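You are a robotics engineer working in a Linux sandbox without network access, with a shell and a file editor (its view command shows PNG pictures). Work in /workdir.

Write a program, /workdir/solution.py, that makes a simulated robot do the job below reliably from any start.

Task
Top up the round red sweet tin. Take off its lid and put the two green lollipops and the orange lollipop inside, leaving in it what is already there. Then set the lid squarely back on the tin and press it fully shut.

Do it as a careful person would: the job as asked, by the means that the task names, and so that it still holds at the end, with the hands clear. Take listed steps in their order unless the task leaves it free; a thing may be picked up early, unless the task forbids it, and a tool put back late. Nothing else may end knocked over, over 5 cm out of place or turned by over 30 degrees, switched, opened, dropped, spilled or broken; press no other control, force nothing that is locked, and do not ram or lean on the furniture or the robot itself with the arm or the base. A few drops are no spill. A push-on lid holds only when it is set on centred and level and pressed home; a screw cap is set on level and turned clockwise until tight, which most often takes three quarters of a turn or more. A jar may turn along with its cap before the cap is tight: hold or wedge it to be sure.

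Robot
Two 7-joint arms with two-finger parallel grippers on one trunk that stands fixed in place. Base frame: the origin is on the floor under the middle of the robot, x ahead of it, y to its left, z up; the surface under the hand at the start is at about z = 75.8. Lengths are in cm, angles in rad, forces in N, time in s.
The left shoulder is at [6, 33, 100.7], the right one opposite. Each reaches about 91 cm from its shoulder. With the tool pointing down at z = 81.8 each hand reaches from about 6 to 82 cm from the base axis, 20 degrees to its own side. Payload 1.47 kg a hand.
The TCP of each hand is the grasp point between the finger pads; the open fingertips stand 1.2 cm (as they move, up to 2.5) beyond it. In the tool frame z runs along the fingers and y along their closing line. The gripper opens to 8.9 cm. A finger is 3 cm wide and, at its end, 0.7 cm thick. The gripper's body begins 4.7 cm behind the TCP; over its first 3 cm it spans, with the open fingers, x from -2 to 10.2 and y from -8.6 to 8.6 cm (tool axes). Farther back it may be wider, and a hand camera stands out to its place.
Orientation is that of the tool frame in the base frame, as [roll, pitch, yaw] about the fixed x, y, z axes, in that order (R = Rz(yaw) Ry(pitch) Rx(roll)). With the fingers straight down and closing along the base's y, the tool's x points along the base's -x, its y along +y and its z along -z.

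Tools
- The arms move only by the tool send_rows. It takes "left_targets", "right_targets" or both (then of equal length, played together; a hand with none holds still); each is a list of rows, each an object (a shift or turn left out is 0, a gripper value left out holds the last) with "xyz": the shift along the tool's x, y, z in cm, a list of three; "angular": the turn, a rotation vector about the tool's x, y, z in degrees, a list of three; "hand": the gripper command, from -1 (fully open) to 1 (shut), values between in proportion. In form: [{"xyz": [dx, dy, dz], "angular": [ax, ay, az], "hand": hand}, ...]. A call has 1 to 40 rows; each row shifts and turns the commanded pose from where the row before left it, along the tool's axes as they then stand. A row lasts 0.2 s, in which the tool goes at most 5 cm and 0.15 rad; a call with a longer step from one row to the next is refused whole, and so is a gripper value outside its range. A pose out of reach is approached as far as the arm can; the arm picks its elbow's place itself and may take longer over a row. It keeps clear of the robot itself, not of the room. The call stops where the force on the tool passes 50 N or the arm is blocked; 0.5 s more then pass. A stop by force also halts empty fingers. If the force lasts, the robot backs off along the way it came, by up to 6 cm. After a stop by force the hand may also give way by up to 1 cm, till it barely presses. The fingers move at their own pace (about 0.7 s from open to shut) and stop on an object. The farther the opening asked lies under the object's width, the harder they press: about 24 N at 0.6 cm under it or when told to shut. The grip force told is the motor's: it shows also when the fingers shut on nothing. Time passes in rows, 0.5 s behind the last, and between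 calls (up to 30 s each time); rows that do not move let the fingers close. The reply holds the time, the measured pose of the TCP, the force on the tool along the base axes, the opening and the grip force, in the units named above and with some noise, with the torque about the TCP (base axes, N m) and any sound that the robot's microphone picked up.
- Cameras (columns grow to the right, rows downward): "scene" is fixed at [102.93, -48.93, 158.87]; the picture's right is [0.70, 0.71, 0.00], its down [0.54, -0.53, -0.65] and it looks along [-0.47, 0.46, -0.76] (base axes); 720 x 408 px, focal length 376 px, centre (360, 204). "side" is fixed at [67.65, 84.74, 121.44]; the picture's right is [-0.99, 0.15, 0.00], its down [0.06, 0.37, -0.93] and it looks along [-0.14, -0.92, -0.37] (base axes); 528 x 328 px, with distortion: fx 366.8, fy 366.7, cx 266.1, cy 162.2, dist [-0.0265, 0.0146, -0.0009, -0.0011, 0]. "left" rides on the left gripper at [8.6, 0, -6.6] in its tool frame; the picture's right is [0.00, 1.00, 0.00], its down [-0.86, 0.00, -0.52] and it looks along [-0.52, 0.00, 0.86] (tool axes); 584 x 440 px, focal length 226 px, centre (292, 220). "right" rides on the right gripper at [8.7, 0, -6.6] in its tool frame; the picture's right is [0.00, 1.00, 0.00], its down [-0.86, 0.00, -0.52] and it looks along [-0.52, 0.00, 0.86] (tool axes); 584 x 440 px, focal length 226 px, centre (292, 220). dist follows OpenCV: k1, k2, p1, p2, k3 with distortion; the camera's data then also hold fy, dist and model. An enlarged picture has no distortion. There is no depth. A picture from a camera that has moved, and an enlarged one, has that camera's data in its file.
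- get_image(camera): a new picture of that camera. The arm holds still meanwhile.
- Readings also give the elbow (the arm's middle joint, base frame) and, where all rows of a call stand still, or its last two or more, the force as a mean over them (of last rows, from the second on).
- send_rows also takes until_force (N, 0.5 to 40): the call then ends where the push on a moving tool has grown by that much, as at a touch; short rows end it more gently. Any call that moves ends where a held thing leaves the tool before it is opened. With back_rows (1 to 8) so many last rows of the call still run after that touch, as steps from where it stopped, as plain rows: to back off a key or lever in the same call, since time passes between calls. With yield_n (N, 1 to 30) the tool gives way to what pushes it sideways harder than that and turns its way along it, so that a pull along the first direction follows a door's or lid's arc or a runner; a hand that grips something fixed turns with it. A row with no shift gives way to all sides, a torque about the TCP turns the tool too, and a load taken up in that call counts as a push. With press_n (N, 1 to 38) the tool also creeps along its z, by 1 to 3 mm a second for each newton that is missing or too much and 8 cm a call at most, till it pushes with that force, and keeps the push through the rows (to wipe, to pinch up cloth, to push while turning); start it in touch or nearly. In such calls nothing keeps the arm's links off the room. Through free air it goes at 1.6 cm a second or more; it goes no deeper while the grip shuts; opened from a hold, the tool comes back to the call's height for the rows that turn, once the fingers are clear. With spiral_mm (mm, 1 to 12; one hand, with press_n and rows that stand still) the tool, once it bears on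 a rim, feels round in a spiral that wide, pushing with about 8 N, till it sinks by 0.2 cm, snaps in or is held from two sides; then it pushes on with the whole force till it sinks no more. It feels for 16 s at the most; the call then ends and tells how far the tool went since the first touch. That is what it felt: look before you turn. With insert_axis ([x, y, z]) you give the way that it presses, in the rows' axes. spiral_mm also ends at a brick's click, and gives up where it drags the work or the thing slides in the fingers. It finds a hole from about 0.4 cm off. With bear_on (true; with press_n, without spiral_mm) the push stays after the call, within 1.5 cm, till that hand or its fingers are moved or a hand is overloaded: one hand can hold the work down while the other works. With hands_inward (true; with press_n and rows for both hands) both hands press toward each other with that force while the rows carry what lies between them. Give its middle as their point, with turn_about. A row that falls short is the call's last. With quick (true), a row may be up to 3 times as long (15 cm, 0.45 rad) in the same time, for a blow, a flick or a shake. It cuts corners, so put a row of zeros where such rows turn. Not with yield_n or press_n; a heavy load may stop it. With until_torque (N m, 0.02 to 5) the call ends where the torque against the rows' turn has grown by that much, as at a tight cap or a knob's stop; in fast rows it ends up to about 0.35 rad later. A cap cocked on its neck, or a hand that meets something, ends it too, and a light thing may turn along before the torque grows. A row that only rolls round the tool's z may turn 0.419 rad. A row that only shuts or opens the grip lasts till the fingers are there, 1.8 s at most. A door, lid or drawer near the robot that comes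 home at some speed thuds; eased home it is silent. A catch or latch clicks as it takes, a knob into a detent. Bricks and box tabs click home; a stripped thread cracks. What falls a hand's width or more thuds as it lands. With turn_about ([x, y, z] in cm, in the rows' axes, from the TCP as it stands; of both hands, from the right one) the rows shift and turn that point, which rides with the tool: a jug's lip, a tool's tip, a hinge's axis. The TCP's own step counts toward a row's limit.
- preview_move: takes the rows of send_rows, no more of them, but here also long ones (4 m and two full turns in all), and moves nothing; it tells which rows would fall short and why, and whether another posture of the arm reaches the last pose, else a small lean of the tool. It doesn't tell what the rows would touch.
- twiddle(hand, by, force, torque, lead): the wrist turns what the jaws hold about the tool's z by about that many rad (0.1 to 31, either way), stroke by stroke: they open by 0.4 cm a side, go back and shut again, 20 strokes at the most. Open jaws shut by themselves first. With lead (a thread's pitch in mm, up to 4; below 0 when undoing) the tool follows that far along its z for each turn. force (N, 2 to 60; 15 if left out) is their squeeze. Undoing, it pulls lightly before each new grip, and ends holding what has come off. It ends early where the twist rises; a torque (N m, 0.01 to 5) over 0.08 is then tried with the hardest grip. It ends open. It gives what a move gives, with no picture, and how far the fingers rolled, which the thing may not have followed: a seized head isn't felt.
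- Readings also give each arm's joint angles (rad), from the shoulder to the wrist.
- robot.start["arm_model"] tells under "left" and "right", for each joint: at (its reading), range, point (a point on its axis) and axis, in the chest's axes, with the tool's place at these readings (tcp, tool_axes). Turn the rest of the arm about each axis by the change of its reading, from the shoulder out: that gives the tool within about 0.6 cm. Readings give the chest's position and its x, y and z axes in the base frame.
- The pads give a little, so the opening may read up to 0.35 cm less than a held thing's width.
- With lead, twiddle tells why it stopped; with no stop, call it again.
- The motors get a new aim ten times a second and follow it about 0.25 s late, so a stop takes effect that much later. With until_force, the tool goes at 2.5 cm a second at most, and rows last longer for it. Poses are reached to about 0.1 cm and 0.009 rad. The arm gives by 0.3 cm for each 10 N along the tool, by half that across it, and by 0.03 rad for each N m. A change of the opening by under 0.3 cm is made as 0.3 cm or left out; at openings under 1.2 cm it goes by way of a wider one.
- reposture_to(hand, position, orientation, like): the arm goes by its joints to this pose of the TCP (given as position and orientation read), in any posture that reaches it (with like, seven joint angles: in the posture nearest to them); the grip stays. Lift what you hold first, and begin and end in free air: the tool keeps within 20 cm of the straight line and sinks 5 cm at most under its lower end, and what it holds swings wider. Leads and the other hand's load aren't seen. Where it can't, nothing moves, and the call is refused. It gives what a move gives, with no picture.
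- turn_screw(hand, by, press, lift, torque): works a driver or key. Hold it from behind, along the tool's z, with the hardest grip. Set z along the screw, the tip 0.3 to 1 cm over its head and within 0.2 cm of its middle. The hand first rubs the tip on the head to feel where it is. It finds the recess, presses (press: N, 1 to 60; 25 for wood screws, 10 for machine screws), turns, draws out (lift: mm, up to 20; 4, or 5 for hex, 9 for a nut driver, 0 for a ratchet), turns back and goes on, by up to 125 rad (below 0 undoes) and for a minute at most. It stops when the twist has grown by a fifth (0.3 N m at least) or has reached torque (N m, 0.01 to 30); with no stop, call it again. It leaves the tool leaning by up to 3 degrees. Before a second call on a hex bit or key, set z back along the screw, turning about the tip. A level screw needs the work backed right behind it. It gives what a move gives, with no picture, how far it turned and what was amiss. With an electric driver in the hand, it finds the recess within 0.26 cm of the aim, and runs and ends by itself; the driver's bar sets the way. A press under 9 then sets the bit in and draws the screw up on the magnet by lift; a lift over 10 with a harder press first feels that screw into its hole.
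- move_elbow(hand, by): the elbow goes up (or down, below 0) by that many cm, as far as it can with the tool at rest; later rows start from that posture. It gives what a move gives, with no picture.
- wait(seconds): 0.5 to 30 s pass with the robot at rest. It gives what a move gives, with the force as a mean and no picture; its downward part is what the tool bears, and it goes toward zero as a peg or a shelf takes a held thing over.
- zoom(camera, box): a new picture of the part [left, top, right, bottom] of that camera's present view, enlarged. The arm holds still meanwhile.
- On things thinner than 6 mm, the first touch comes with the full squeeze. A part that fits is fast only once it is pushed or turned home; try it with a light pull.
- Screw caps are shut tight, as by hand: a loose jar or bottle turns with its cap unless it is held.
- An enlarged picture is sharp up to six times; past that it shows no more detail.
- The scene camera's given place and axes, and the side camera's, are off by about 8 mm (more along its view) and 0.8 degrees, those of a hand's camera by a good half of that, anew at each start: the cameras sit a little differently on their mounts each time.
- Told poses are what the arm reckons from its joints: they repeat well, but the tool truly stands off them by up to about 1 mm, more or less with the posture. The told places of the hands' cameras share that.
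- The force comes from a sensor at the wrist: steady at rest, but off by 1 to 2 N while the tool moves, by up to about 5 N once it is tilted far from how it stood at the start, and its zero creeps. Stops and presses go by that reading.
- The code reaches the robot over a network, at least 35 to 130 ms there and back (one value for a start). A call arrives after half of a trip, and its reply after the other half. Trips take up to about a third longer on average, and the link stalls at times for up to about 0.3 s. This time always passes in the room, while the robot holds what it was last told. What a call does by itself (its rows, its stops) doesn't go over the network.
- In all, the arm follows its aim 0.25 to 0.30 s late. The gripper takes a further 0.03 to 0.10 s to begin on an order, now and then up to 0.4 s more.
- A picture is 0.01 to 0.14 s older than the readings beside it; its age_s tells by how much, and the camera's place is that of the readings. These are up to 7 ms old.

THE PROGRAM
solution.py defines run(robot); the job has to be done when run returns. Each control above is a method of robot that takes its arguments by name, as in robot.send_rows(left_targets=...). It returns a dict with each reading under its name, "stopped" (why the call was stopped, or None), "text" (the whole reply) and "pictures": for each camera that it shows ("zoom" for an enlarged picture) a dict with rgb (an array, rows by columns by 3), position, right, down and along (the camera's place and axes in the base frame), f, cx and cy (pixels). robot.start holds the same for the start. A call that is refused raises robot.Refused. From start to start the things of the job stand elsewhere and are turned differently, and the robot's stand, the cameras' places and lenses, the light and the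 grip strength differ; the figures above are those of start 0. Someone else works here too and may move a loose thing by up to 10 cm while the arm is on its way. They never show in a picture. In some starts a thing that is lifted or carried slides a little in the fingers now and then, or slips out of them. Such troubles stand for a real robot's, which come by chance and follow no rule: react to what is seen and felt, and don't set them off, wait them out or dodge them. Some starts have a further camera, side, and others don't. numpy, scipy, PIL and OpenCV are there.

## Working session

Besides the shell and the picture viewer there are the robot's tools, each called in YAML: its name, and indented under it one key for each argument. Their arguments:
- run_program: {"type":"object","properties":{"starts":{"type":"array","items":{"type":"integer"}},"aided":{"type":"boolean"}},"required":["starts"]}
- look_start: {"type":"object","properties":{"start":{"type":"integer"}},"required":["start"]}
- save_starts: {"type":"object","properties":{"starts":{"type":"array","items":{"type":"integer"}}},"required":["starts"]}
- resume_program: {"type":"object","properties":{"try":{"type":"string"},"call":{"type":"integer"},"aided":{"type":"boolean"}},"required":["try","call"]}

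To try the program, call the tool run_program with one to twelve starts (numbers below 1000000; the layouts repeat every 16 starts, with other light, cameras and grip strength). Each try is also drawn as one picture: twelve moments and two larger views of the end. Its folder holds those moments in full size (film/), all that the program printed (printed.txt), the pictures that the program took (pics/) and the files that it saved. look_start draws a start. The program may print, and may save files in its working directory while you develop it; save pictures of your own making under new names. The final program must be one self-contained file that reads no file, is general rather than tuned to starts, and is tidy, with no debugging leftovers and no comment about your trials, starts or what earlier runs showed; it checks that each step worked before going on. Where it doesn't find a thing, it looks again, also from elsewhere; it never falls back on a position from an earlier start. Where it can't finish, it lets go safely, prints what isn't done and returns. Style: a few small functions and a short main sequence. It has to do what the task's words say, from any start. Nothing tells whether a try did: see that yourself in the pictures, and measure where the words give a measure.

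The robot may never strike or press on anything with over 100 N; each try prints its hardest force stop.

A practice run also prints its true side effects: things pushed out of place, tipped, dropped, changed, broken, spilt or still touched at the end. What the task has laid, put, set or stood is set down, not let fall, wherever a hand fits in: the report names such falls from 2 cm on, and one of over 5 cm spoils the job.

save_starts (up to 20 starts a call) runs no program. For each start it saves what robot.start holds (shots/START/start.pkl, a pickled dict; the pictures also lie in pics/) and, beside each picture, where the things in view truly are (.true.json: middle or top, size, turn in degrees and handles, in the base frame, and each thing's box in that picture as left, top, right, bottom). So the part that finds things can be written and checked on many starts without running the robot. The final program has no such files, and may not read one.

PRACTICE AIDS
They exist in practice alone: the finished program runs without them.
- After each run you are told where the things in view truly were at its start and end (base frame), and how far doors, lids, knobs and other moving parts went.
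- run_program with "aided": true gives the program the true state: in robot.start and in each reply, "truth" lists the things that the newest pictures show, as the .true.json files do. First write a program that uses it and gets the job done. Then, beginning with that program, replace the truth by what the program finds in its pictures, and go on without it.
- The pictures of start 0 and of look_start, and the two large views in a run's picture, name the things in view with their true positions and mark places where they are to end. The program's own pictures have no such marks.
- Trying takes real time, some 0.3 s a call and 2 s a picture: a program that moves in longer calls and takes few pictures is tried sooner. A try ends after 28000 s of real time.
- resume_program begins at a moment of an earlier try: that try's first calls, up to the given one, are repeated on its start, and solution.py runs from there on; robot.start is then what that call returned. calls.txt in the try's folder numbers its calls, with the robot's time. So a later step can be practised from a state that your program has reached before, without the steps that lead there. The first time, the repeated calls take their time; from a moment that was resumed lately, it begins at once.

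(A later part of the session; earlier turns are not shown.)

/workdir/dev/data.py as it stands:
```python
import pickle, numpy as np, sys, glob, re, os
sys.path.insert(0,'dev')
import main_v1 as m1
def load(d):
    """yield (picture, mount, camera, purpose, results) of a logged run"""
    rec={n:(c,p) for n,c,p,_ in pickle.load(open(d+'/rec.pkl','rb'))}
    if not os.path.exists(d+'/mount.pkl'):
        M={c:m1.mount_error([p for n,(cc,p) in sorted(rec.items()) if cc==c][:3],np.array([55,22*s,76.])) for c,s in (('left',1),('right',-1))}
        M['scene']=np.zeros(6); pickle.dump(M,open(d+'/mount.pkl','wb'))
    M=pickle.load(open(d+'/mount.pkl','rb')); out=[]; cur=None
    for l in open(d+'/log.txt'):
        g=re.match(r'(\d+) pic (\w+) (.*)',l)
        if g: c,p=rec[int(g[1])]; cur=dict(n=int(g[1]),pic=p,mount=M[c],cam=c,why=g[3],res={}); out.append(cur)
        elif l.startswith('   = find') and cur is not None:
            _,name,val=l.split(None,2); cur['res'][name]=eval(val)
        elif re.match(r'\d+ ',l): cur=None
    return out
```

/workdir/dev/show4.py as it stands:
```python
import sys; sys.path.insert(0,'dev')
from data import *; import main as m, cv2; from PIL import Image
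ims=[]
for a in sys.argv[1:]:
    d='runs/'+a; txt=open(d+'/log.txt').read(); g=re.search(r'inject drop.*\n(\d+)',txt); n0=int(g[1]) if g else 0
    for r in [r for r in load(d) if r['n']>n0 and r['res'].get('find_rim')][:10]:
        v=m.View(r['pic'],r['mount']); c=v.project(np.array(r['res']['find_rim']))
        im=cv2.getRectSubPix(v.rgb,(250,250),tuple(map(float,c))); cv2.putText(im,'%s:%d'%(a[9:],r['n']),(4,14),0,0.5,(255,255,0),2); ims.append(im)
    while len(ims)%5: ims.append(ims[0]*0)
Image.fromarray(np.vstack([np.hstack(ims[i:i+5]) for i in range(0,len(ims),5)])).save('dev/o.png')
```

run_program:
  starts: [44329,44330,44489,44490,44160,44321,44482,44163,44324,44645]

```text
start 44329: the program ran to its end; ended at 326 s after 195 calls; force stops 0; side effects: none; picture: runs/027_start44329/film.png
truly, at the start (base frame, cm): sweet tin middle [58.0, 5.0, 80.0], turned -90.0 degrees; lollipop middle [49.6, 28.0, 76.4], turned -178.0 degrees; lollipop middle [65.7, 35.0, 76.4], turned 2.0 degrees; lollipop middle [49.6, -34.5, 76.4], turned 73.0 degrees; lid middle [58.0, 5.0, 84.8], turned -90.0 degrees
truly, at the end (base frame, cm): sweet tin middle [58.2, 5.1, 80.0], turned -90.0 degrees; lollipop middle [57.9, 5.3, 80.8], turned 179.0 degrees; lollipop middle [58.5, 6.1, 81.6], turned -171.0 degrees; lollipop middle [56.4, 2.4, 81.1], turned 166.0 degrees; lollipop gift pack middle [42.2, -65.8, 90.0], turned -5.0 degrees; lollipop gift pack middle [42.2, -65.5, 86.0], turned 180.0 degrees; lollipop gift pack middle [42.2, -65.1, 82.0], turned -10.0 degrees; lollipop gift pack middle [69.2, -61.0, 98.0], turned 10.0 degrees; lid middle [58.2, 5.1, 84.8], turned -89.0 degrees; lollipop gift pack middle [69.2, -61.5, 94.0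], turned 178.0 degrees; lollipop gift pack middle [42.2, -65.0, 78.0], turned 180.0 degrees; lollipop gift pack middle [69.2, -62.4, 90.0], turned 5.0 degrees; lollipop middle [58.4, 6.4, 80.0], turned 140.0 degrees; lollipop middle [58.5, 3.6, 79.2], turned -135.0 degrees; lollipop middle [58.0, 5.8, 78.4], turned 160.0 degrees; lollipop middle [58.0, 4.2, 77.6], turned -155.0 degrees
Setback: stopped in row 4 (left hand): the held thing left the tool; the commanded pose is now the measured one
Setback: the lollipop was missed
Setback: injected: the held thing left the tool
Done: the lollipops are in and the lid is shut.

start 44330: the program ran to its end; ended at 300 s after 175 calls; force stops 0; side effects: none; picture: runs/027_start44330/film.png
truly, at the start (base frame, cm): sweet tin middle [63.0, -5.0, 80.0], turned -90.0 degrees; lollipop middle [63.9, 11.8, 76.4], turned 30.0 degrees; lollipop middle [79.4, 23.7, 76.4], turned -166.0 degrees; lollipop middle [49.1, -4.7, 76.4], turned -62.0 degrees; lid middle [63.0, -5.0, 84.8], turned -90.0 degrees
truly, at the end (base frame, cm): sweet tin middle [63.0, -5.0, 80.0], turned -90.0 degrees; lollipop middle [62.8, -5.0, 80.8], turned -176.0 degrees; lollipop middle [64.0, -5.1, 81.5], turned 173.0 degrees; lollipop middle [59.8, -5.9, 82.0], turned -93.0 degrees; lid middle [63.0, -5.0, 84.8], turned -90.0 degrees; lollipop gift pack middle [47.2, -75.8, 90.0], turned -5.0 degrees
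Setback: injected: the held thing left the tool
Done: the lollipops are in and the lid is shut.

start 44489: the program ran to its end; ended at 286 s after 165 calls; force stops 0; side effects: none; picture: runs/027_start44489/film.png
truly, at the start (base frame, cm): sweet tin middle [58.0, 5.0, 80.0], turned -90.0 degrees; lollipop middle [49.6, 28.0, 76.4], turned -178.0 degrees; lollipop middle [65.7, 35.0, 76.4], turned 2.0 degrees; lollipop middle [49.6, -34.5, 76.4], turned 73.0 degrees; lid middle [58.0, 5.0, 84.8], turned -90.0 degrees
truly, at the end (base frame, cm): sweet tin middle [58.1, 5.0, 80.0], turned -90.0 degrees; lollipop middle [57.8, 5.5, 81.6], turned 179.0 degrees; lollipop middle [58.1, 5.2, 80.8], turned -163.0 degrees; lollipop middle [57.0, 1.9, 81.0], turned 138.0 degrees; lollipop gift pack middle [42.2, -65.8, 90.0], turned -5.0 degrees; lollipop gift pack middle [42.2, -65.5, 86.0], turned 180.0 degrees; lollipop gift pack middle [42.2, -65.1, 82.0], turned -10.0 degrees; lollipop gift pack middle [69.2, -61.0, 98.0], turned 10.0 degrees; lid middle [58.1, 5.0, 84.8], turned -88.0 degrees; lollipop gift pack middle [69.2, -61.5, 94.0], turned 178.0 degrees; lollipop gift pack middle [42.2, -65.0, 78.0], turned 180.0 degrees; lollipop gift pack middle [69.2, -62.4, 90.0], turned 5.0 degrees; lollipop middle [58.3, 6.5, 80.0], turned 139.0 degrees; lollipop middle [58.2, 3.7, 79.2], turned -141.0 degrees; lollipop middle [57.9, 5.7, 78.4], turned 160.0 degrees; lollipop middle [57.9, 4.1, 77.6], turned -155.0 degrees
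Setback: injected: the held thing left the tool
Done: the lollipops are in and the lid is shut.

start 44490: the program ran to its end; ended at 294 s after 167 calls; force stops 0; side effects: none; picture: runs/027_start44490/film.png
truly, at the start (base frame, cm): sweet tin middle [63.0, -5.0, 80.0], turned -90.0 degrees; lollipop middle [63.9, 11.8, 76.4], turned 30.0 degrees; lollipop middle [79.4, 23.7, 76.4], turned -166.0 degrees; lollipop middle [49.1, -4.7, 76.4], turned -62.0 degrees; lid middle [63.0, -5.0, 84.8], turned -90.0 degrees
truly, at the end (base frame, cm): sweet tin middle [63.0, -5.0, 80.0], turned -90.0 degrees; lollipop middle [62.7, -5.0, 80.8], turned -173.0 degrees; lollipop middle [62.8, -4.9, 81.6], turned -175.0 degrees; lollipop middle [62.9, -4.8, 82.4], turned -173.0 degrees; lid middle [63.0, -5.0, 84.8], turned -89.0 degrees; lollipop gift pack middle [47.2, -75.8, 90.0], turned -5.0 degrees
Setback: injected: the held thing left the tool
Done: the lollipops are in and the lid is shut.

start 44160: the program ran to its end; ended at 266 s after 161 calls; force stops 0; side effects: none; picture: runs/027_start44160/film.png
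truly, at the start (base frame, cm): sweet tin middle [63.0, -5.0, 80.0], turned -90.0 degrees; lollipop middle [60.1, 31.2, 76.4], turned 169.0 degrees; lollipop middle [77.9, 24.7, 76.4], turned 154.0 degrees; lollipop middle [73.8, -32.1, 76.4], turned -22.0 degrees; lid middle [63.0, -5.0, 84.8], turned -90.0 degrees
truly, at the end (base frame, cm): sweet tin middle [63.0, -5.0, 80.0], turned -90.0 degrees; lollipop middle [62.4, -5.0, 80.8], turned -176.0 degrees; lollipop middle [62.6, -5.1, 81.6], turned -175.0 degrees; lollipop middle [63.5, -7.7, 82.0], turned -149.0 degrees; lid middle [63.0, -5.0, 84.8], turned -90.0 degrees; lollipop gift pack middle [47.2, -75.8, 90.0], turned -5.0 degrees
Setback: injected: the held thing left the tool
Done: the lollipops are in and the lid is shut.

start 44321: the program ran to its end; ended at 292 s after 174 calls; force stops 0; side effects: none; picture: runs/027_start44321/film.png
truly, at the start (base frame, cm): sweet tin middle [63.0, 0.0, 80.0], turned -90.0 degrees; lollipop middle [58.6, 31.8, 76.4], turned -87.0 degrees; lollipop middle [73.3, 36.7, 76.4], turned 9.0 degrees; lollipop middle [53.5, -37.4, 76.4], turned -31.0 degrees; lid middle [63.0, 0.0, 84.8], turned -90.0 degrees
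truly, at the end (base frame, cm): sweet tin middle [63.0, 0.1, 80.0], turned -90.0 degrees; lollipop middle [63.0, 0.5, 80.8], turned -175.0 degrees; tin top [63.0, 0.1, 76.4], turned -90.0 degrees; lollipop middle [62.8, 2.7, 81.4], turned 168.0 degrees; lollipop middle [61.3, -2.4, 81.3], turned 141.0 degrees; lollipop gift pack middle [47.2, -70.8, 90.0], turned -5.0 degrees; lollipop gift pack middle [47.2, -70.5, 86.0], turned 180.0 degrees; lollipop gift pack middle [47.2, -70.1, 82.0], turned -10.0 degrees
Setback: stopped in row 6 (left hand): the held thing left the tool; the commanded pose is now the measured one
Setback: injected: the held thing left the tool
Done: the lollipops are in and the lid is shut.

start 44482: the program ran to its end; ended at 369 s after 214 calls; force stops 0; side effects: none; picture: runs/027_start44482/film.png
truly, at the start (base frame, cm): sweet tin middle [53.0, -10.0, 80.0], turned -90.0 degrees; lollipop middle [43.4, 27.4, 76.4], turned -122.0 degrees; lollipop middle [77.6, 9.2, 76.4], turned -118.0 degrees; lollipop middle [53.6, -45.1, 76.4], turned -106.0 degrees; lid middle [53.0, -10.0, 84.8], turned -90.0 degrees
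truly, at the end (base frame, cm): sweet tin middle [53.0, -10.0, 80.0], turned -90.0 degrees; lollipop middle [51.1, -7.3, 79.7], turned -166.0 degrees; lollipop middle [51.2, -7.8, 79.0], turned -158.0 degrees; lollipop middle [50.1, -12.1, 79.3], turned 149.0 degrees; lid middle [53.0, -10.0, 84.8], turned -90.0 degrees; lollipop middle [53.2, -8.6, 79.5], turned 143.0 degrees; lollipop middle [53.5, -11.6, 79.4], turned -135.0 degrees; lollipop middle [53.0, -9.4, 78.4], turned 160.0 degrees
Setback: the lollipop did not slide to where it can be gripped
Setback: injected: the held thing left the tool
Done: the lollipops are in and the lid is shut.

start 44163: the program ran to its end; ended at 316 s after 184 calls; force stops 0; side effects: none; picture: runs/027_start44163/film.png
truly, at the start (base frame, cm): sweet tin middle [68.0, 5.0, 80.0], turned -90.0 degrees; lollipop middle [50.8, 42.4, 76.4], turned -64.0 degrees; lollipop middle [77.0, 26.5, 76.4], turned -90.0 degrees; lollipop middle [61.9, -19.6, 76.4], turned 147.0 degrees; lid middle [68.0, 5.0, 84.8], turned -90.0 degrees
truly, at the end (base frame, cm): sweet tin middle [68.0, 5.1, 80.0], turned -90.0 degrees; lollipop middle [68.1, 5.9, 81.6], turned -167.0 degrees; lollipop middle [67.7, 5.2, 80.8], turned -177.0 degrees; lollipop middle [67.1, 1.6, 81.1], turned 150.0 degrees; lollipop gift pack middle [52.2, -65.8, 90.0], turned -5.0 degrees; lollipop gift pack middle [52.2, -65.5, 86.0], turned -180.0 degrees; lollipop gift pack middle [52.2, -65.1, 82.0], turned -10.0 degrees; lollipop gift pack middle [52.2, -65.0, 78.0], turned 180.0 degrees; lid middle [68.0, 5.1, 84.8], turned -90.0 degrees
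Setback: the lollipop was missed
Setback: injected: the held thing left the tool
Done: the lollipops are in and the lid is shut.

start 44324: the program ran to its end; ended at 358 s after 198 calls; force stops 0; side effects: none; picture: runs/027_start44324/film.png
truly, at the start (base frame, cm): sweet tin middle [63.0, 5.0, 80.0], turned -90.0 degrees; lollipop middle [51.0, 31.6, 76.4], turned -74.0 degrees; lollipop middle [75.0, 27.5, 76.4], turned 140.0 degrees; lollipop middle [57.7, -34.4, 76.4], turned 61.0 degrees; lid middle [63.0, 5.0, 84.8], turned -90.0 degrees
truly, at the end (base frame, cm): sweet tin middle [63.0, 5.0, 80.0], turned -90.0 degrees; lollipop middle [63.6, 4.7, 81.6], turned -178.0 degrees; tin top [63.0, 5.0, 76.4], turned -90.0 degrees; lollipop middle [62.8, 5.2, 80.8], turned -177.0 degrees; lollipop middle [61.7, 0.7, 81.1], turned 165.0 degrees; lollipop gift pack middle [47.2, -65.8, 90.0], turned -5.0 degrees; lollipop gift pack middle [47.2, -65.5, 86.0], turned 180.0 degrees; lollipop gift pack middle [47.2, -65.1, 82.0], turned -10.0 degrees; lid middle [63.0, 5.0, 84.8], turned -91.0 degrees; lollipop gift pack middle [47.2, -65.0, 78.0], turned 180.0 degrees; lollipop gift pack middle [74.2, -61.0, 98.0], turned 10.0 degrees; lollipop gift pack middle [74.2, -61.5, 94.0], turned 178.0 degrees
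Setback: injected: the held thing left the tool
Setback: the left hand fell short
Setback: the left hand fell short
Setback: the left hand fell short
Done: the lollipops are in and the lid is shut.

start 44645: the program ran to its end; ended at 1004 s after 605 calls; force stops 0; side effects: none; picture: runs/027_start44645/film.png
truly, at the start (base frame, cm): sweet tin middle [58.0, 0.0, 80.0], turned -90.0 degrees; lollipop middle [45.8, 6.7, 76.4], turned -85.0 degrees; lollipop middle [68.8, 21.7, 76.4], turned -93.0 degrees; lollipop middle [63.5, -32.7, 76.4], turned -20.0 degrees; lid middle [58.0, 0.0, 84.8], turned -90.0 degrees
truly, at the end (base frame, cm): sweet tin middle [58.1, 0.0, 80.0], turned -90.0 degrees; lollipop middle [57.6, -0.1, 81.6], turned -176.0 degrees; lollipop middle [57.9, 0.0, 80.8], turned -176.0 degrees; lollipop middle [58.8, -8.8, 78.5], turned -162.0 degrees; lollipop gift pack middle [42.2, -70.8, 90.0], turned -5.0 degrees; lollipop gift pack middle [42.2, -70.5, 86.0], turned -180.0 degrees; lollipop gift pack middle [69.2, -66.0, 98.0], turned 10.0 degrees; lollipop gift pack middle [42.2, -70.1, 82.0], turned -10.0 degrees; lid middle [58.1, 0.0, 84.8], turned -90.0 degrees; lollipop gift pack middle [69.2, -66.5, 94.0], turned 178.0 degrees
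Setback: injected: the held thing left the tool
Setback: no loose orange lollipop was found
Setback: no loose orange lollipop was found
Setback: no loose orange lollipop was found
Setback: no loose orange lollipop was found
Setback: no loose orange lollipop was found
Setback: no loose orange lollipop was found
Setback: no loose orange lollipop was found
Setback: no loose orange lollipop was found
Setback: no loose orange lollipop was found
Not done: one orange lollipop is not in the tin
```

```bash
cd /workdir; for d in runs/027_*; do echo $d $(grep -E 'inject drop' $d/log.txt) overhangs $(grep -c 'find_overhang [^N]' $d/log.txt); done; echo; grep -n -A45 'inject drop' runs/027_start44324/log.txt | cut -c1-190; echo; grep -n -A40 'inject drop' runs/027_start44645/log.txt | cut -c1-170; cat dev/show.py dev/show2.py
```

```text
runs/027_start44160 inject drop at [3.47, -5.6, 3.24] dist 6.6 overhangs 1
runs/027_start44163 inject drop at [-0.26, -6.46, 3.43] dist 6.5 overhangs 0
runs/027_start44321 inject drop at [-0.24, -6.7, 3.27] dist 6.7 overhangs 0
runs/027_start44324 inject drop at [0.58, -6.73, 3.27] dist 6.8 overhangs 1
runs/027_start44329 inject drop at [0.28, -6.79, 3.33] dist 6.8 overhangs 1
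runs/027_start44330 inject drop at [-6.65, 0.9, 3.3] dist 6.7 overhangs 3
runs/027_start44482 inject drop at [1.57, -6.77, 3.2] dist 7.0 overhangs 5
runs/027_start44489 inject drop at [0.37, -7.0, 3.01] dist 7.0 overhangs 1
runs/027_start44490 inject drop at [-6.92, 1.31, 3.51] dist 7.0 overhangs 0
runs/027_start44645 inject drop at [2.41, -6.82, 3.16] dist 7.2 overhangs 0

131:inject drop at [0.58, -6.73, 3.27] dist 6.8
132-98 grip<_g r [63.38, -1.82, 87.25] Fz 0.0 w 6.59  
133-99 _g<lay_in_tin r [63.38, -1.82, 87.25] Fz 0.4 w 6.59  
134-100 grip<_g r [63.38, -1.83, 87.24] Fz 0.3 w 0.0  
135->>> Setback: injected: the held thing left the tool
136-101 grip<let_go r [63.38, -1.84, 87.24] Fz 0.1 w 1.2  
137-102 rise<let_go r [63.33, -1.74, 91.53] Fz -0.2 w 1.2  
138-103 _g<travel r [41.99, -34.01, 105.97] Fz -0.5 w 1.2  
139-104 _g<travel l [57.72, 7.79, 93.57] Fz -0.1 w 6.59  
140-105 pic left look_down_on<look_into_tin
141-   = find_rim [62.82, 4.91, 84.0]
142-   = find_overhang 4.63
143-106 grip<tuck_in l [57.69, 7.7, 93.47] Fz -0.2 w 0.0  
144-107 _g<travel l [61.58, -8.31, 91.47] Fz 0.1 w 0.0  
145-108 tuck_in<settle_contents l [61.73, -8.34, 86.81] Fz 0.2 w 0.0  
146-109 tuck_in<settle_contents l [62.51, 1.11, 86.87] Fz -0.3 w 0.0  
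147-110 rise<tuck_in l [62.44, 1.12, 91.45] Fz -0.3 w 0.0  
148-111 _g<travel l [57.41, 7.5, 93.48] Fz -0.1 w 0.0  
149-112 pic left look_down_on<look_into_tin
150-   = find_rim [62.85, 4.94, 84.0]
151-   = find_overhang None
152-   = patches ([56.6, -36.4, 76.4], [23.4, -57.2, 76.4])
153-113 _g<travel l [41.96, 34.07, 106.0] Fz 0.0 w 0.0  
154-114 grip<look_for_lollipop r [41.94, -33.96, 105.99] Fz -0.1 w 8.84  
155-115 _g<travel r [50.75, -35.89, 92.49] Fz 0.4 w 8.84  
156-116 pic right look_down_on<look_for_lollipop
157-   = find_lollipop None
158-117 grip<look_for_lollipop r [50.74, -35.9, 92.51] Fz 0.5 w 8.84  
159-118 _g<travel r [50.61, -36.05, 92.52] Fz 0.3 w 8.84  
160-119 pic right look_down_on<look_for_lollipop
161-   = find_lollipop None
162-120 grip<look_for_lollipop r [50.6, -36.05, 92.52] Fz 0.0 w 8.84  
163-121 _g<travel r [19.9, -52.22, 92.26] Fz 0.0 w 8.84  
164-122 pic right look_down_on<look_for_lollipop
165-   = find_lollipop None
166-123 _g<travel r [46.09, -22.06, 100.26] Fz 0.5 w 8.84  
167-124 pic right sweep<survey
168-125 _g<travel r [63.93, -23.86, 104.9] Fz 0.6 w 8.84  
169-126 pic right sweep<survey
170-127 _g<travel r [54.05, -20.08, 100.02] Fz -0.1 w 8.84  
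171-128 pic right sweep<survey
172-129 _g<travel r [41.94, -34.08, 105.98] Fz -0.1 w 8.84  
173-130 _g<travel l [46.11, 22.04, 99.99] Fz -0.1 w 0.0  
174-131 pic left sweep<survey
175-132 _g<travel l [63.92, 23.96, 104.94] Fz -0.2 w 0.0  
176-133 pic left sweep<survey

130:inject drop at [2.41, -6.82, 3.16] dist 7.2
131-97 grip<_g r [60.53, -6.68, 87.17] Fz 0.1 w 6.59  
132-98 _g<lay_in_tin r [60.53, -6.68, 87.17] Fz -0.1 w 6.59  
133-99 grip<_g r [60.53, -6.68, 87.17] Fz 0.0 w 0.0  
134->>> Setback: injected: the held thing left the tool
135-100 grip<let_go r [60.53, -6.68, 87.17] Fz 0.1 w 1.2  
136-101 rise<let_go r [60.5, -6.72, 91.53] Fz -0.2 w 1.2  
137-102 _g<travel r [53.05, -3.07, 93.47] Fz -0.3 w 1.2  
138-103 pic right look_down_on<look_into_tin
139-   = find_rim [58.01, -0.04, 84.0]
140-   = find_overhang None
141-   = patches ([61.4, -32.4, 76.4])
142-104 grip<look_for_lollipop r [53.05, -3.04, 93.49] Fz -0.1 w 8.88  
143-105 _g<travel r [55.53, -32.13, 92.58] Fz -0.2 w 8.88  
144-106 pic right look_down_on<look_for_lollipop
145-   = find_lollipop None
146-107 grip<look_for_lollipop r [55.55, -32.14, 92.63] Fz -0.1 w 8.88  
147-108 _g<travel r [55.42, -32.43, 92.47] Fz 0.0 w 8.88  
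148-109 pic right look_down_on<look_for_lollipop
149-   = find_lollipop None
150-110 _g<travel r [45.98, -21.97, 99.99] Fz 0.1 w 8.88  
151-111 pic right sweep<survey
152-112 _g<travel r [64.06, -24.04, 105.02] Fz 0.0 w 8.88  
153-113 pic right sweep<survey
154-114 _g<travel r [53.99, -20.06, 99.99] Fz 0.3 w 8.88  
155-115 pic right sweep<survey
156-116 _g<travel r [41.98, -34.04, 105.94] Fz 0.0 w 8.88  
157-117 _g<travel l [45.94, 21.95, 99.98] Fz -0.2 w 6.59  
158-118 pic left sweep<survey
159-119 _g<travel l [64.06, 24.1, 105.08] Fz -0.2 w 6.59  
160-120 pic left sweep<survey
161-121 _g<travel l [53.98, 19.95, 99.85] Fz -0.3 w 6.59  
162-122 pic left sweep<survey
163-123 _g<travel l [42.01, 33.98, 105.98] Fz -0.4 w 6.59  
164-124 pic scene look_for_lollipop<put_in
165-   = patches ([60.6, -7.2, 76.4], [63.8, -2.0, 76.4])
166-125 grip<look_for_lollipop r [42.0, -34.02, 105.92] Fz 0.3 w 8.88  
167-126 _g<travel r [55.26, -9.78, 92.48] Fz -0.2 w 8.88  
168-127 pic right look_down_on<look_for_lollipop
169-   = find_lollipop None
170-128 grip<look_for_lollipop r [55.27, -9.79, 92.52] Fz -0.4 w 8.88  
import sys; sys.path.insert(0,'dev')
from data import *; from PIL import Image
ims=[]
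for a in sys.argv[1:]:
    d,n=a.split(':'); rec={k:p for k,c,p,_ in pickle.load(open('runs/'+d+'/rec.pkl','rb'))}
    ims.append(np.array(Image.fromarray(rec[int(n)]['rgb']).resize((480,360))))
while len(ims)>3 and len(ims)%3: ims.append(ims[0]*0)
Image.fromarray(np.vstack([np.hstack(ims[i:i+3]) for i in range(0,len(ims),3)])).save('dev/o.png')
import sys,pickle,numpy as np
from PIL import Image
ims=[]
for d in sys.argv[1:]:
    rec={k:p for k,c,p,_ in pickle.load(open('runs/'+d+'/rec.pkl','rb'))}
    ims.append(np.vstack([np.array(Image.fromarray(rec[n]['rgb']).resize((400,300))) for n in (-1,-2)]))
while len(ims)>3 and len(ims)%3: ims.append(ims[0]*0)
Image.fromarray(np.vstack([np.hstack(ims[i:i+3]) for i in range(0,len(ims),3)])).save('dev/o.png')
```

```bash
cd /workdir; python dev/show2.py 027_start44645 027_start44324 027_start44330 027_start44329
```

```text
(no output)
```

View /workdir/dev/o.png

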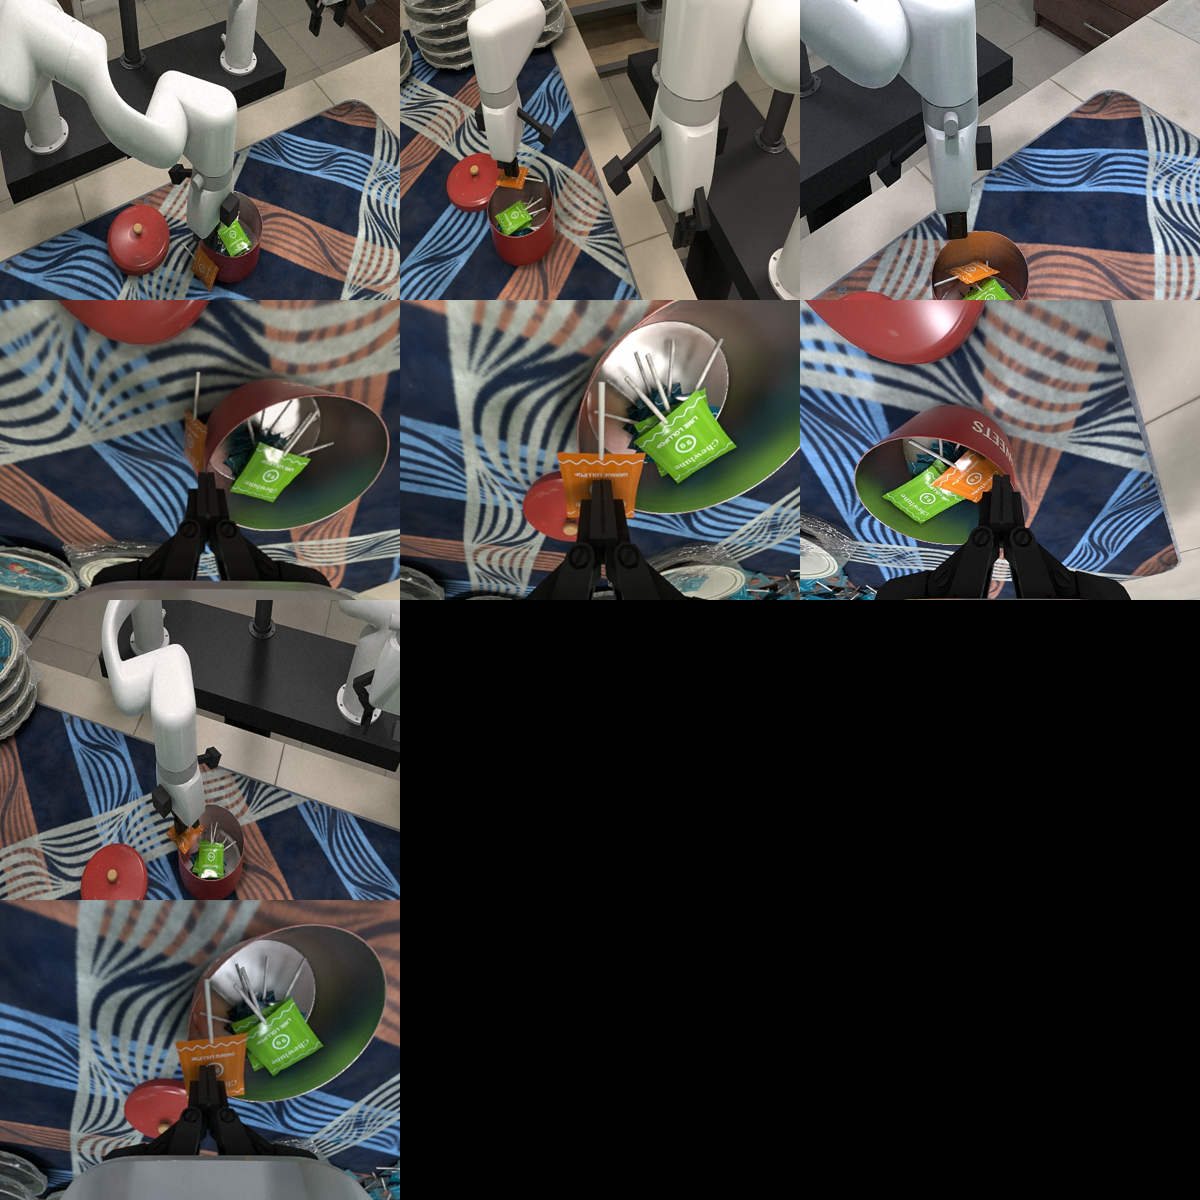

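```bash
cd /workdir; grep -n -B4 -A2 'short by' runs/027_start44324/log.txt | cut -c1-260 | head -50; echo; grep -h 'short by' runs/02[4-7]_*/log.txt | wc -l; grep -l 'short by' runs/02[0-7]_*/log.txt; echo; grep -n -E 'tuck_in<|find_overhang|>>>|plan_slide' runs/027_start44482/log.txt | grep -v 'rise<' | cut -c1-170;  python dev/show4.py 027_start44482 027_start44330
```

```text
191-145 pic left look_down_on<look_into_tin
192-   = find_rim [62.86, 5.0, 84.0]
193-   = find_overhang None
194-146 _g<travel l [65.8, -5.6, 94.33] Fz 0.2 w 0.0  ['left hand out of reach, approached as far as the arm can: row 6 (row 6: joint 1 at its end (1 is at the should']
195:   !! short by 3.04 cm 0.02 rad [3.06, -1.22, -1.625, 1.126, -1.346, 1.447, 0.483]
196->>> Setback: the left hand fell short
197-147 _g<travel l [42.05, 34.05, 106.03] Fz 0.2 w 0.0  
--
203-152 pic left look_down_on<look_into_tin
204-   = find_rim [62.83, 4.9, 84.0]
205-   = find_overhang None
206-153 _g<travel l [65.8, -5.63, 94.45] Fz -0.1 w 0.0  ['left hand out of reach, approached as far as the arm can: row 6 (row 6: joint 1 at its end (1 is at the should']
207:   !! short by 2.94 cm 0.02 rad [3.058, -1.229, -1.609, 1.126, -1.358, 1.456, 0.48]
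208->>> Setback: the left hand fell short
209-154 _g<travel l [41.84, 33.92, 106.02] Fz 0.4 w 0.0  
--
215-159 pic left look_down_on<look_into_tin
216-   = find_rim [62.83, 4.92, 84.0]
217-   = find_overhang None
218-160 _g<travel l [65.72, -5.64, 94.39] Fz 0.1 w 0.0  ['left hand out of reach, approached as far as the arm can: row 6 (row 6: joint 1 at its end (1 is at the should']
219:   !! short by 3.01 cm 0.02 rad [3.06, -1.234, -1.6, 1.129, -1.372, 1.463, 0.49]
220->>> Setback: the left hand fell short
221-161 unfold r [42.07, -33.97, 105.99] Fz 0.2 w 8.84  
222-162 rise<unfold l [65.77, -5.53, 94.92] Fz 0.1 w 0.0  ['left hand out of reach, approached as far as the arm can: row 1 (row 1: joint 1 at its end (1 is at the should']
223:   !! short by 7.08 cm 0.00 rad [3.06, -1.227, -1.597, 1.122, -1.367, 1.468, 0.487]
224-163 rise<unfold l [65.78, -5.51, 95.33] Fz 0.3 w 0.0  ['left hand out of reach, approached as far as the arm can: row 1 (row 1: joint 1 at its end (1 is at the should']
225:   !! short by 6.67 cm 0.00 rad [3.063, -1.222, -1.595, 1.114, -1.363, 1.475, 0.483]
226-164 rise<unfold l [65.88, -5.29, 95.8] Fz 0.1 w 0.0  ['left hand out of reach, approached as far as the arm can: row 1 (row 1: joint 1 at its end (1 is at the should']
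227:   !! short by 6.20 cm 0.00 rad [3.065, -1.196, -1.625, 1.107, -1.325, 1.463, 0.473]
228-165 unfold l [41.97, 34.0, 105.99] Fz 0.1 w 0.0  
229-166 _g<travel r [66.57, -13.37, 94.56] Fz 0.0 w 8.84  
--
259-189 press_lid_home<close_tin l [62.2, 5.46, 88.09] Fz 14.8 w 3.4  ['heard: snap']
260-190 press_lid_home<close_tin l [62.33, 5.36, 88.06] Fz 21.0 w 3.32  
261-191 grip<press_lid_home l [62.32, 5.42, 88.15] Fz 0.3 w 4.47  
262-192 rise<travel l [62.19, 5.43, 89.87] Fz 0.2 w 4.47  
263:   !! short by 1.64 cm 0.00 rad [0.141, 0.36, 0.318, 1.974, -0.091, 0.386, -0.098]
264-193 rise<travel l [62.18, 5.46, 91.44] Fz 0.3 w 4.47  
265-194 _g<travel l [57.41, 7.61, 94.47] Fz 0.2 w 4.47  

59
runs/021_start325/log.txt
runs/021_start350/log.txt
runs/021_start358/log.txt
runs/021_start41/log.txt
runs/021_start52/log.txt
runs/021_start53/log.txt
runs/021_start55/log.txt
runs/021_start56/log.txt
runs/021_start57/log.txt
runs/021_start58/log.txt
runs/021_start59/log.txt
runs/021_start60/log.txt
runs/022_start11920/log.txt
runs/022_start12881/log.txt
runs/022_start13842/log.txt
runs/022_start14483/log.txt
runs/022_start15124/log.txt
runs/022_start16085/log.txt
runs/022_start20966/log.txt
runs/023_start20966/log.txt
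runs/023_start21927/log.txt
runs/023_start23208/log.txt
runs/023_start24809/log.txt
runs/023_start26410/log.txt
runs/023_start28331/log.txt
runs/023_start30492/log.txt
runs/023_start31293/log.txt
runs/023_start32574/log.txt
runs/023_start35775/log.txt
runs/023_start37683/log.txt
runs/023_start38962/log.txt
runs/024_start41290/log.txt
runs/024_start41935/log.txt
runs/024_start42250/log.txt
runs/024_start42567/log.txt
runs/024_start42895/log.txt
runs/024_start43200/log.txt
runs/024_start43210/log.txt
runs/024_start43527/log.txt
runs/024_start43855/log.txt
runs/024_start44169/log.txt
runs/024_start44652/log.txt
runs/025_start41290/log.txt
runs/025_start41935/log.txt
runs/025_start42895/log.txt
runs/025_start43210/log.txt
runs/025_start43527/log.txt
runs/025_start43855/log.txt
runs/025_start44169/log.txt
runs/025_start44170/log.txt
runs/026_start41290/log.txt
runs/026_start41935/log.txt
runs/026_start42895/log.txt
runs/026_start43210/log.txt
runs/026_start43527/log.txt
runs/026_start43855/log.txt
runs/026_start44169/log.txt
runs/026_start44170/log.txt
runs/027_start44160/log.txt
runs/027_start44163/log.txt
runs/027_start44321/log.txt
runs/027_start44324/log.txt
runs/027_start44329/log.txt
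runs/027_start44330/log.txt
runs/027_start44482/log.txt
runs/027_start44489/log.txt
runs/027_start44490/log.txt
runs/027_start44645/log.txt

53:   = find_overhang None
60:   = plan_slide ([78.95, 10.83, 79.59], R[2.85, 0.0, -2.79], [-6.7, 2.04, 0.0])
75:>>> Setback: the lollipop did not slide to where it can be gripped
81:   = plan_slide ([82.67, 13.57, 79.65], R[2.89, 0.0, -2.54], [-9.69, 2.46, 0.0])
118:   = find_overhang None
148:   = find_overhang None
172:>>> Setback: injected: the held thing left the tool
178:   = find_overhang 4.68
181:133 tuck_in<settle_contents r [52.46, -23.2, 86.78] Fz -0.1 w 0.0  
182:134 tuck_in<settle_contents r [52.77, -13.71, 86.76] Fz -0.3 w 0.0  
187:   = find_overhang 4.69
190:140 tuck_in<settle_contents r [52.71, -23.26, 86.67] Fz -0.2 w 0.0  
191:141 tuck_in<settle_contents r [52.93, -13.77, 86.68] Fz -0.1 w 0.0  
196:   = find_overhang 4.68
199:147 tuck_in<settle_contents r [52.6, -23.23, 86.67] Fz -0.1 w 0.0  
200:148 tuck_in<settle_contents r [52.91, -13.74, 86.73] Fz -0.2 w 0.0  
233:   = find_overhang 4.68
236:177 tuck_in<settle_contents r [52.54, -23.33, 86.7] Fz -0.3 w 0.0  
237:178 tuck_in<settle_contents r [52.91, -13.8, 86.65] Fz -0.6 w 0.0  
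242:   = find_overhang 4.14
245:184 tuck_in<settle_contents r [45.79, -21.23, 86.74] Fz 0.1 w 0.0  
246:185 tuck_in<settle_contents r [50.97, -13.27, 86.6] Fz -0.1 w 0.0  
251:   = find_overhang None
281:>>> Done: the lollipops are in and the lid is shut.
```

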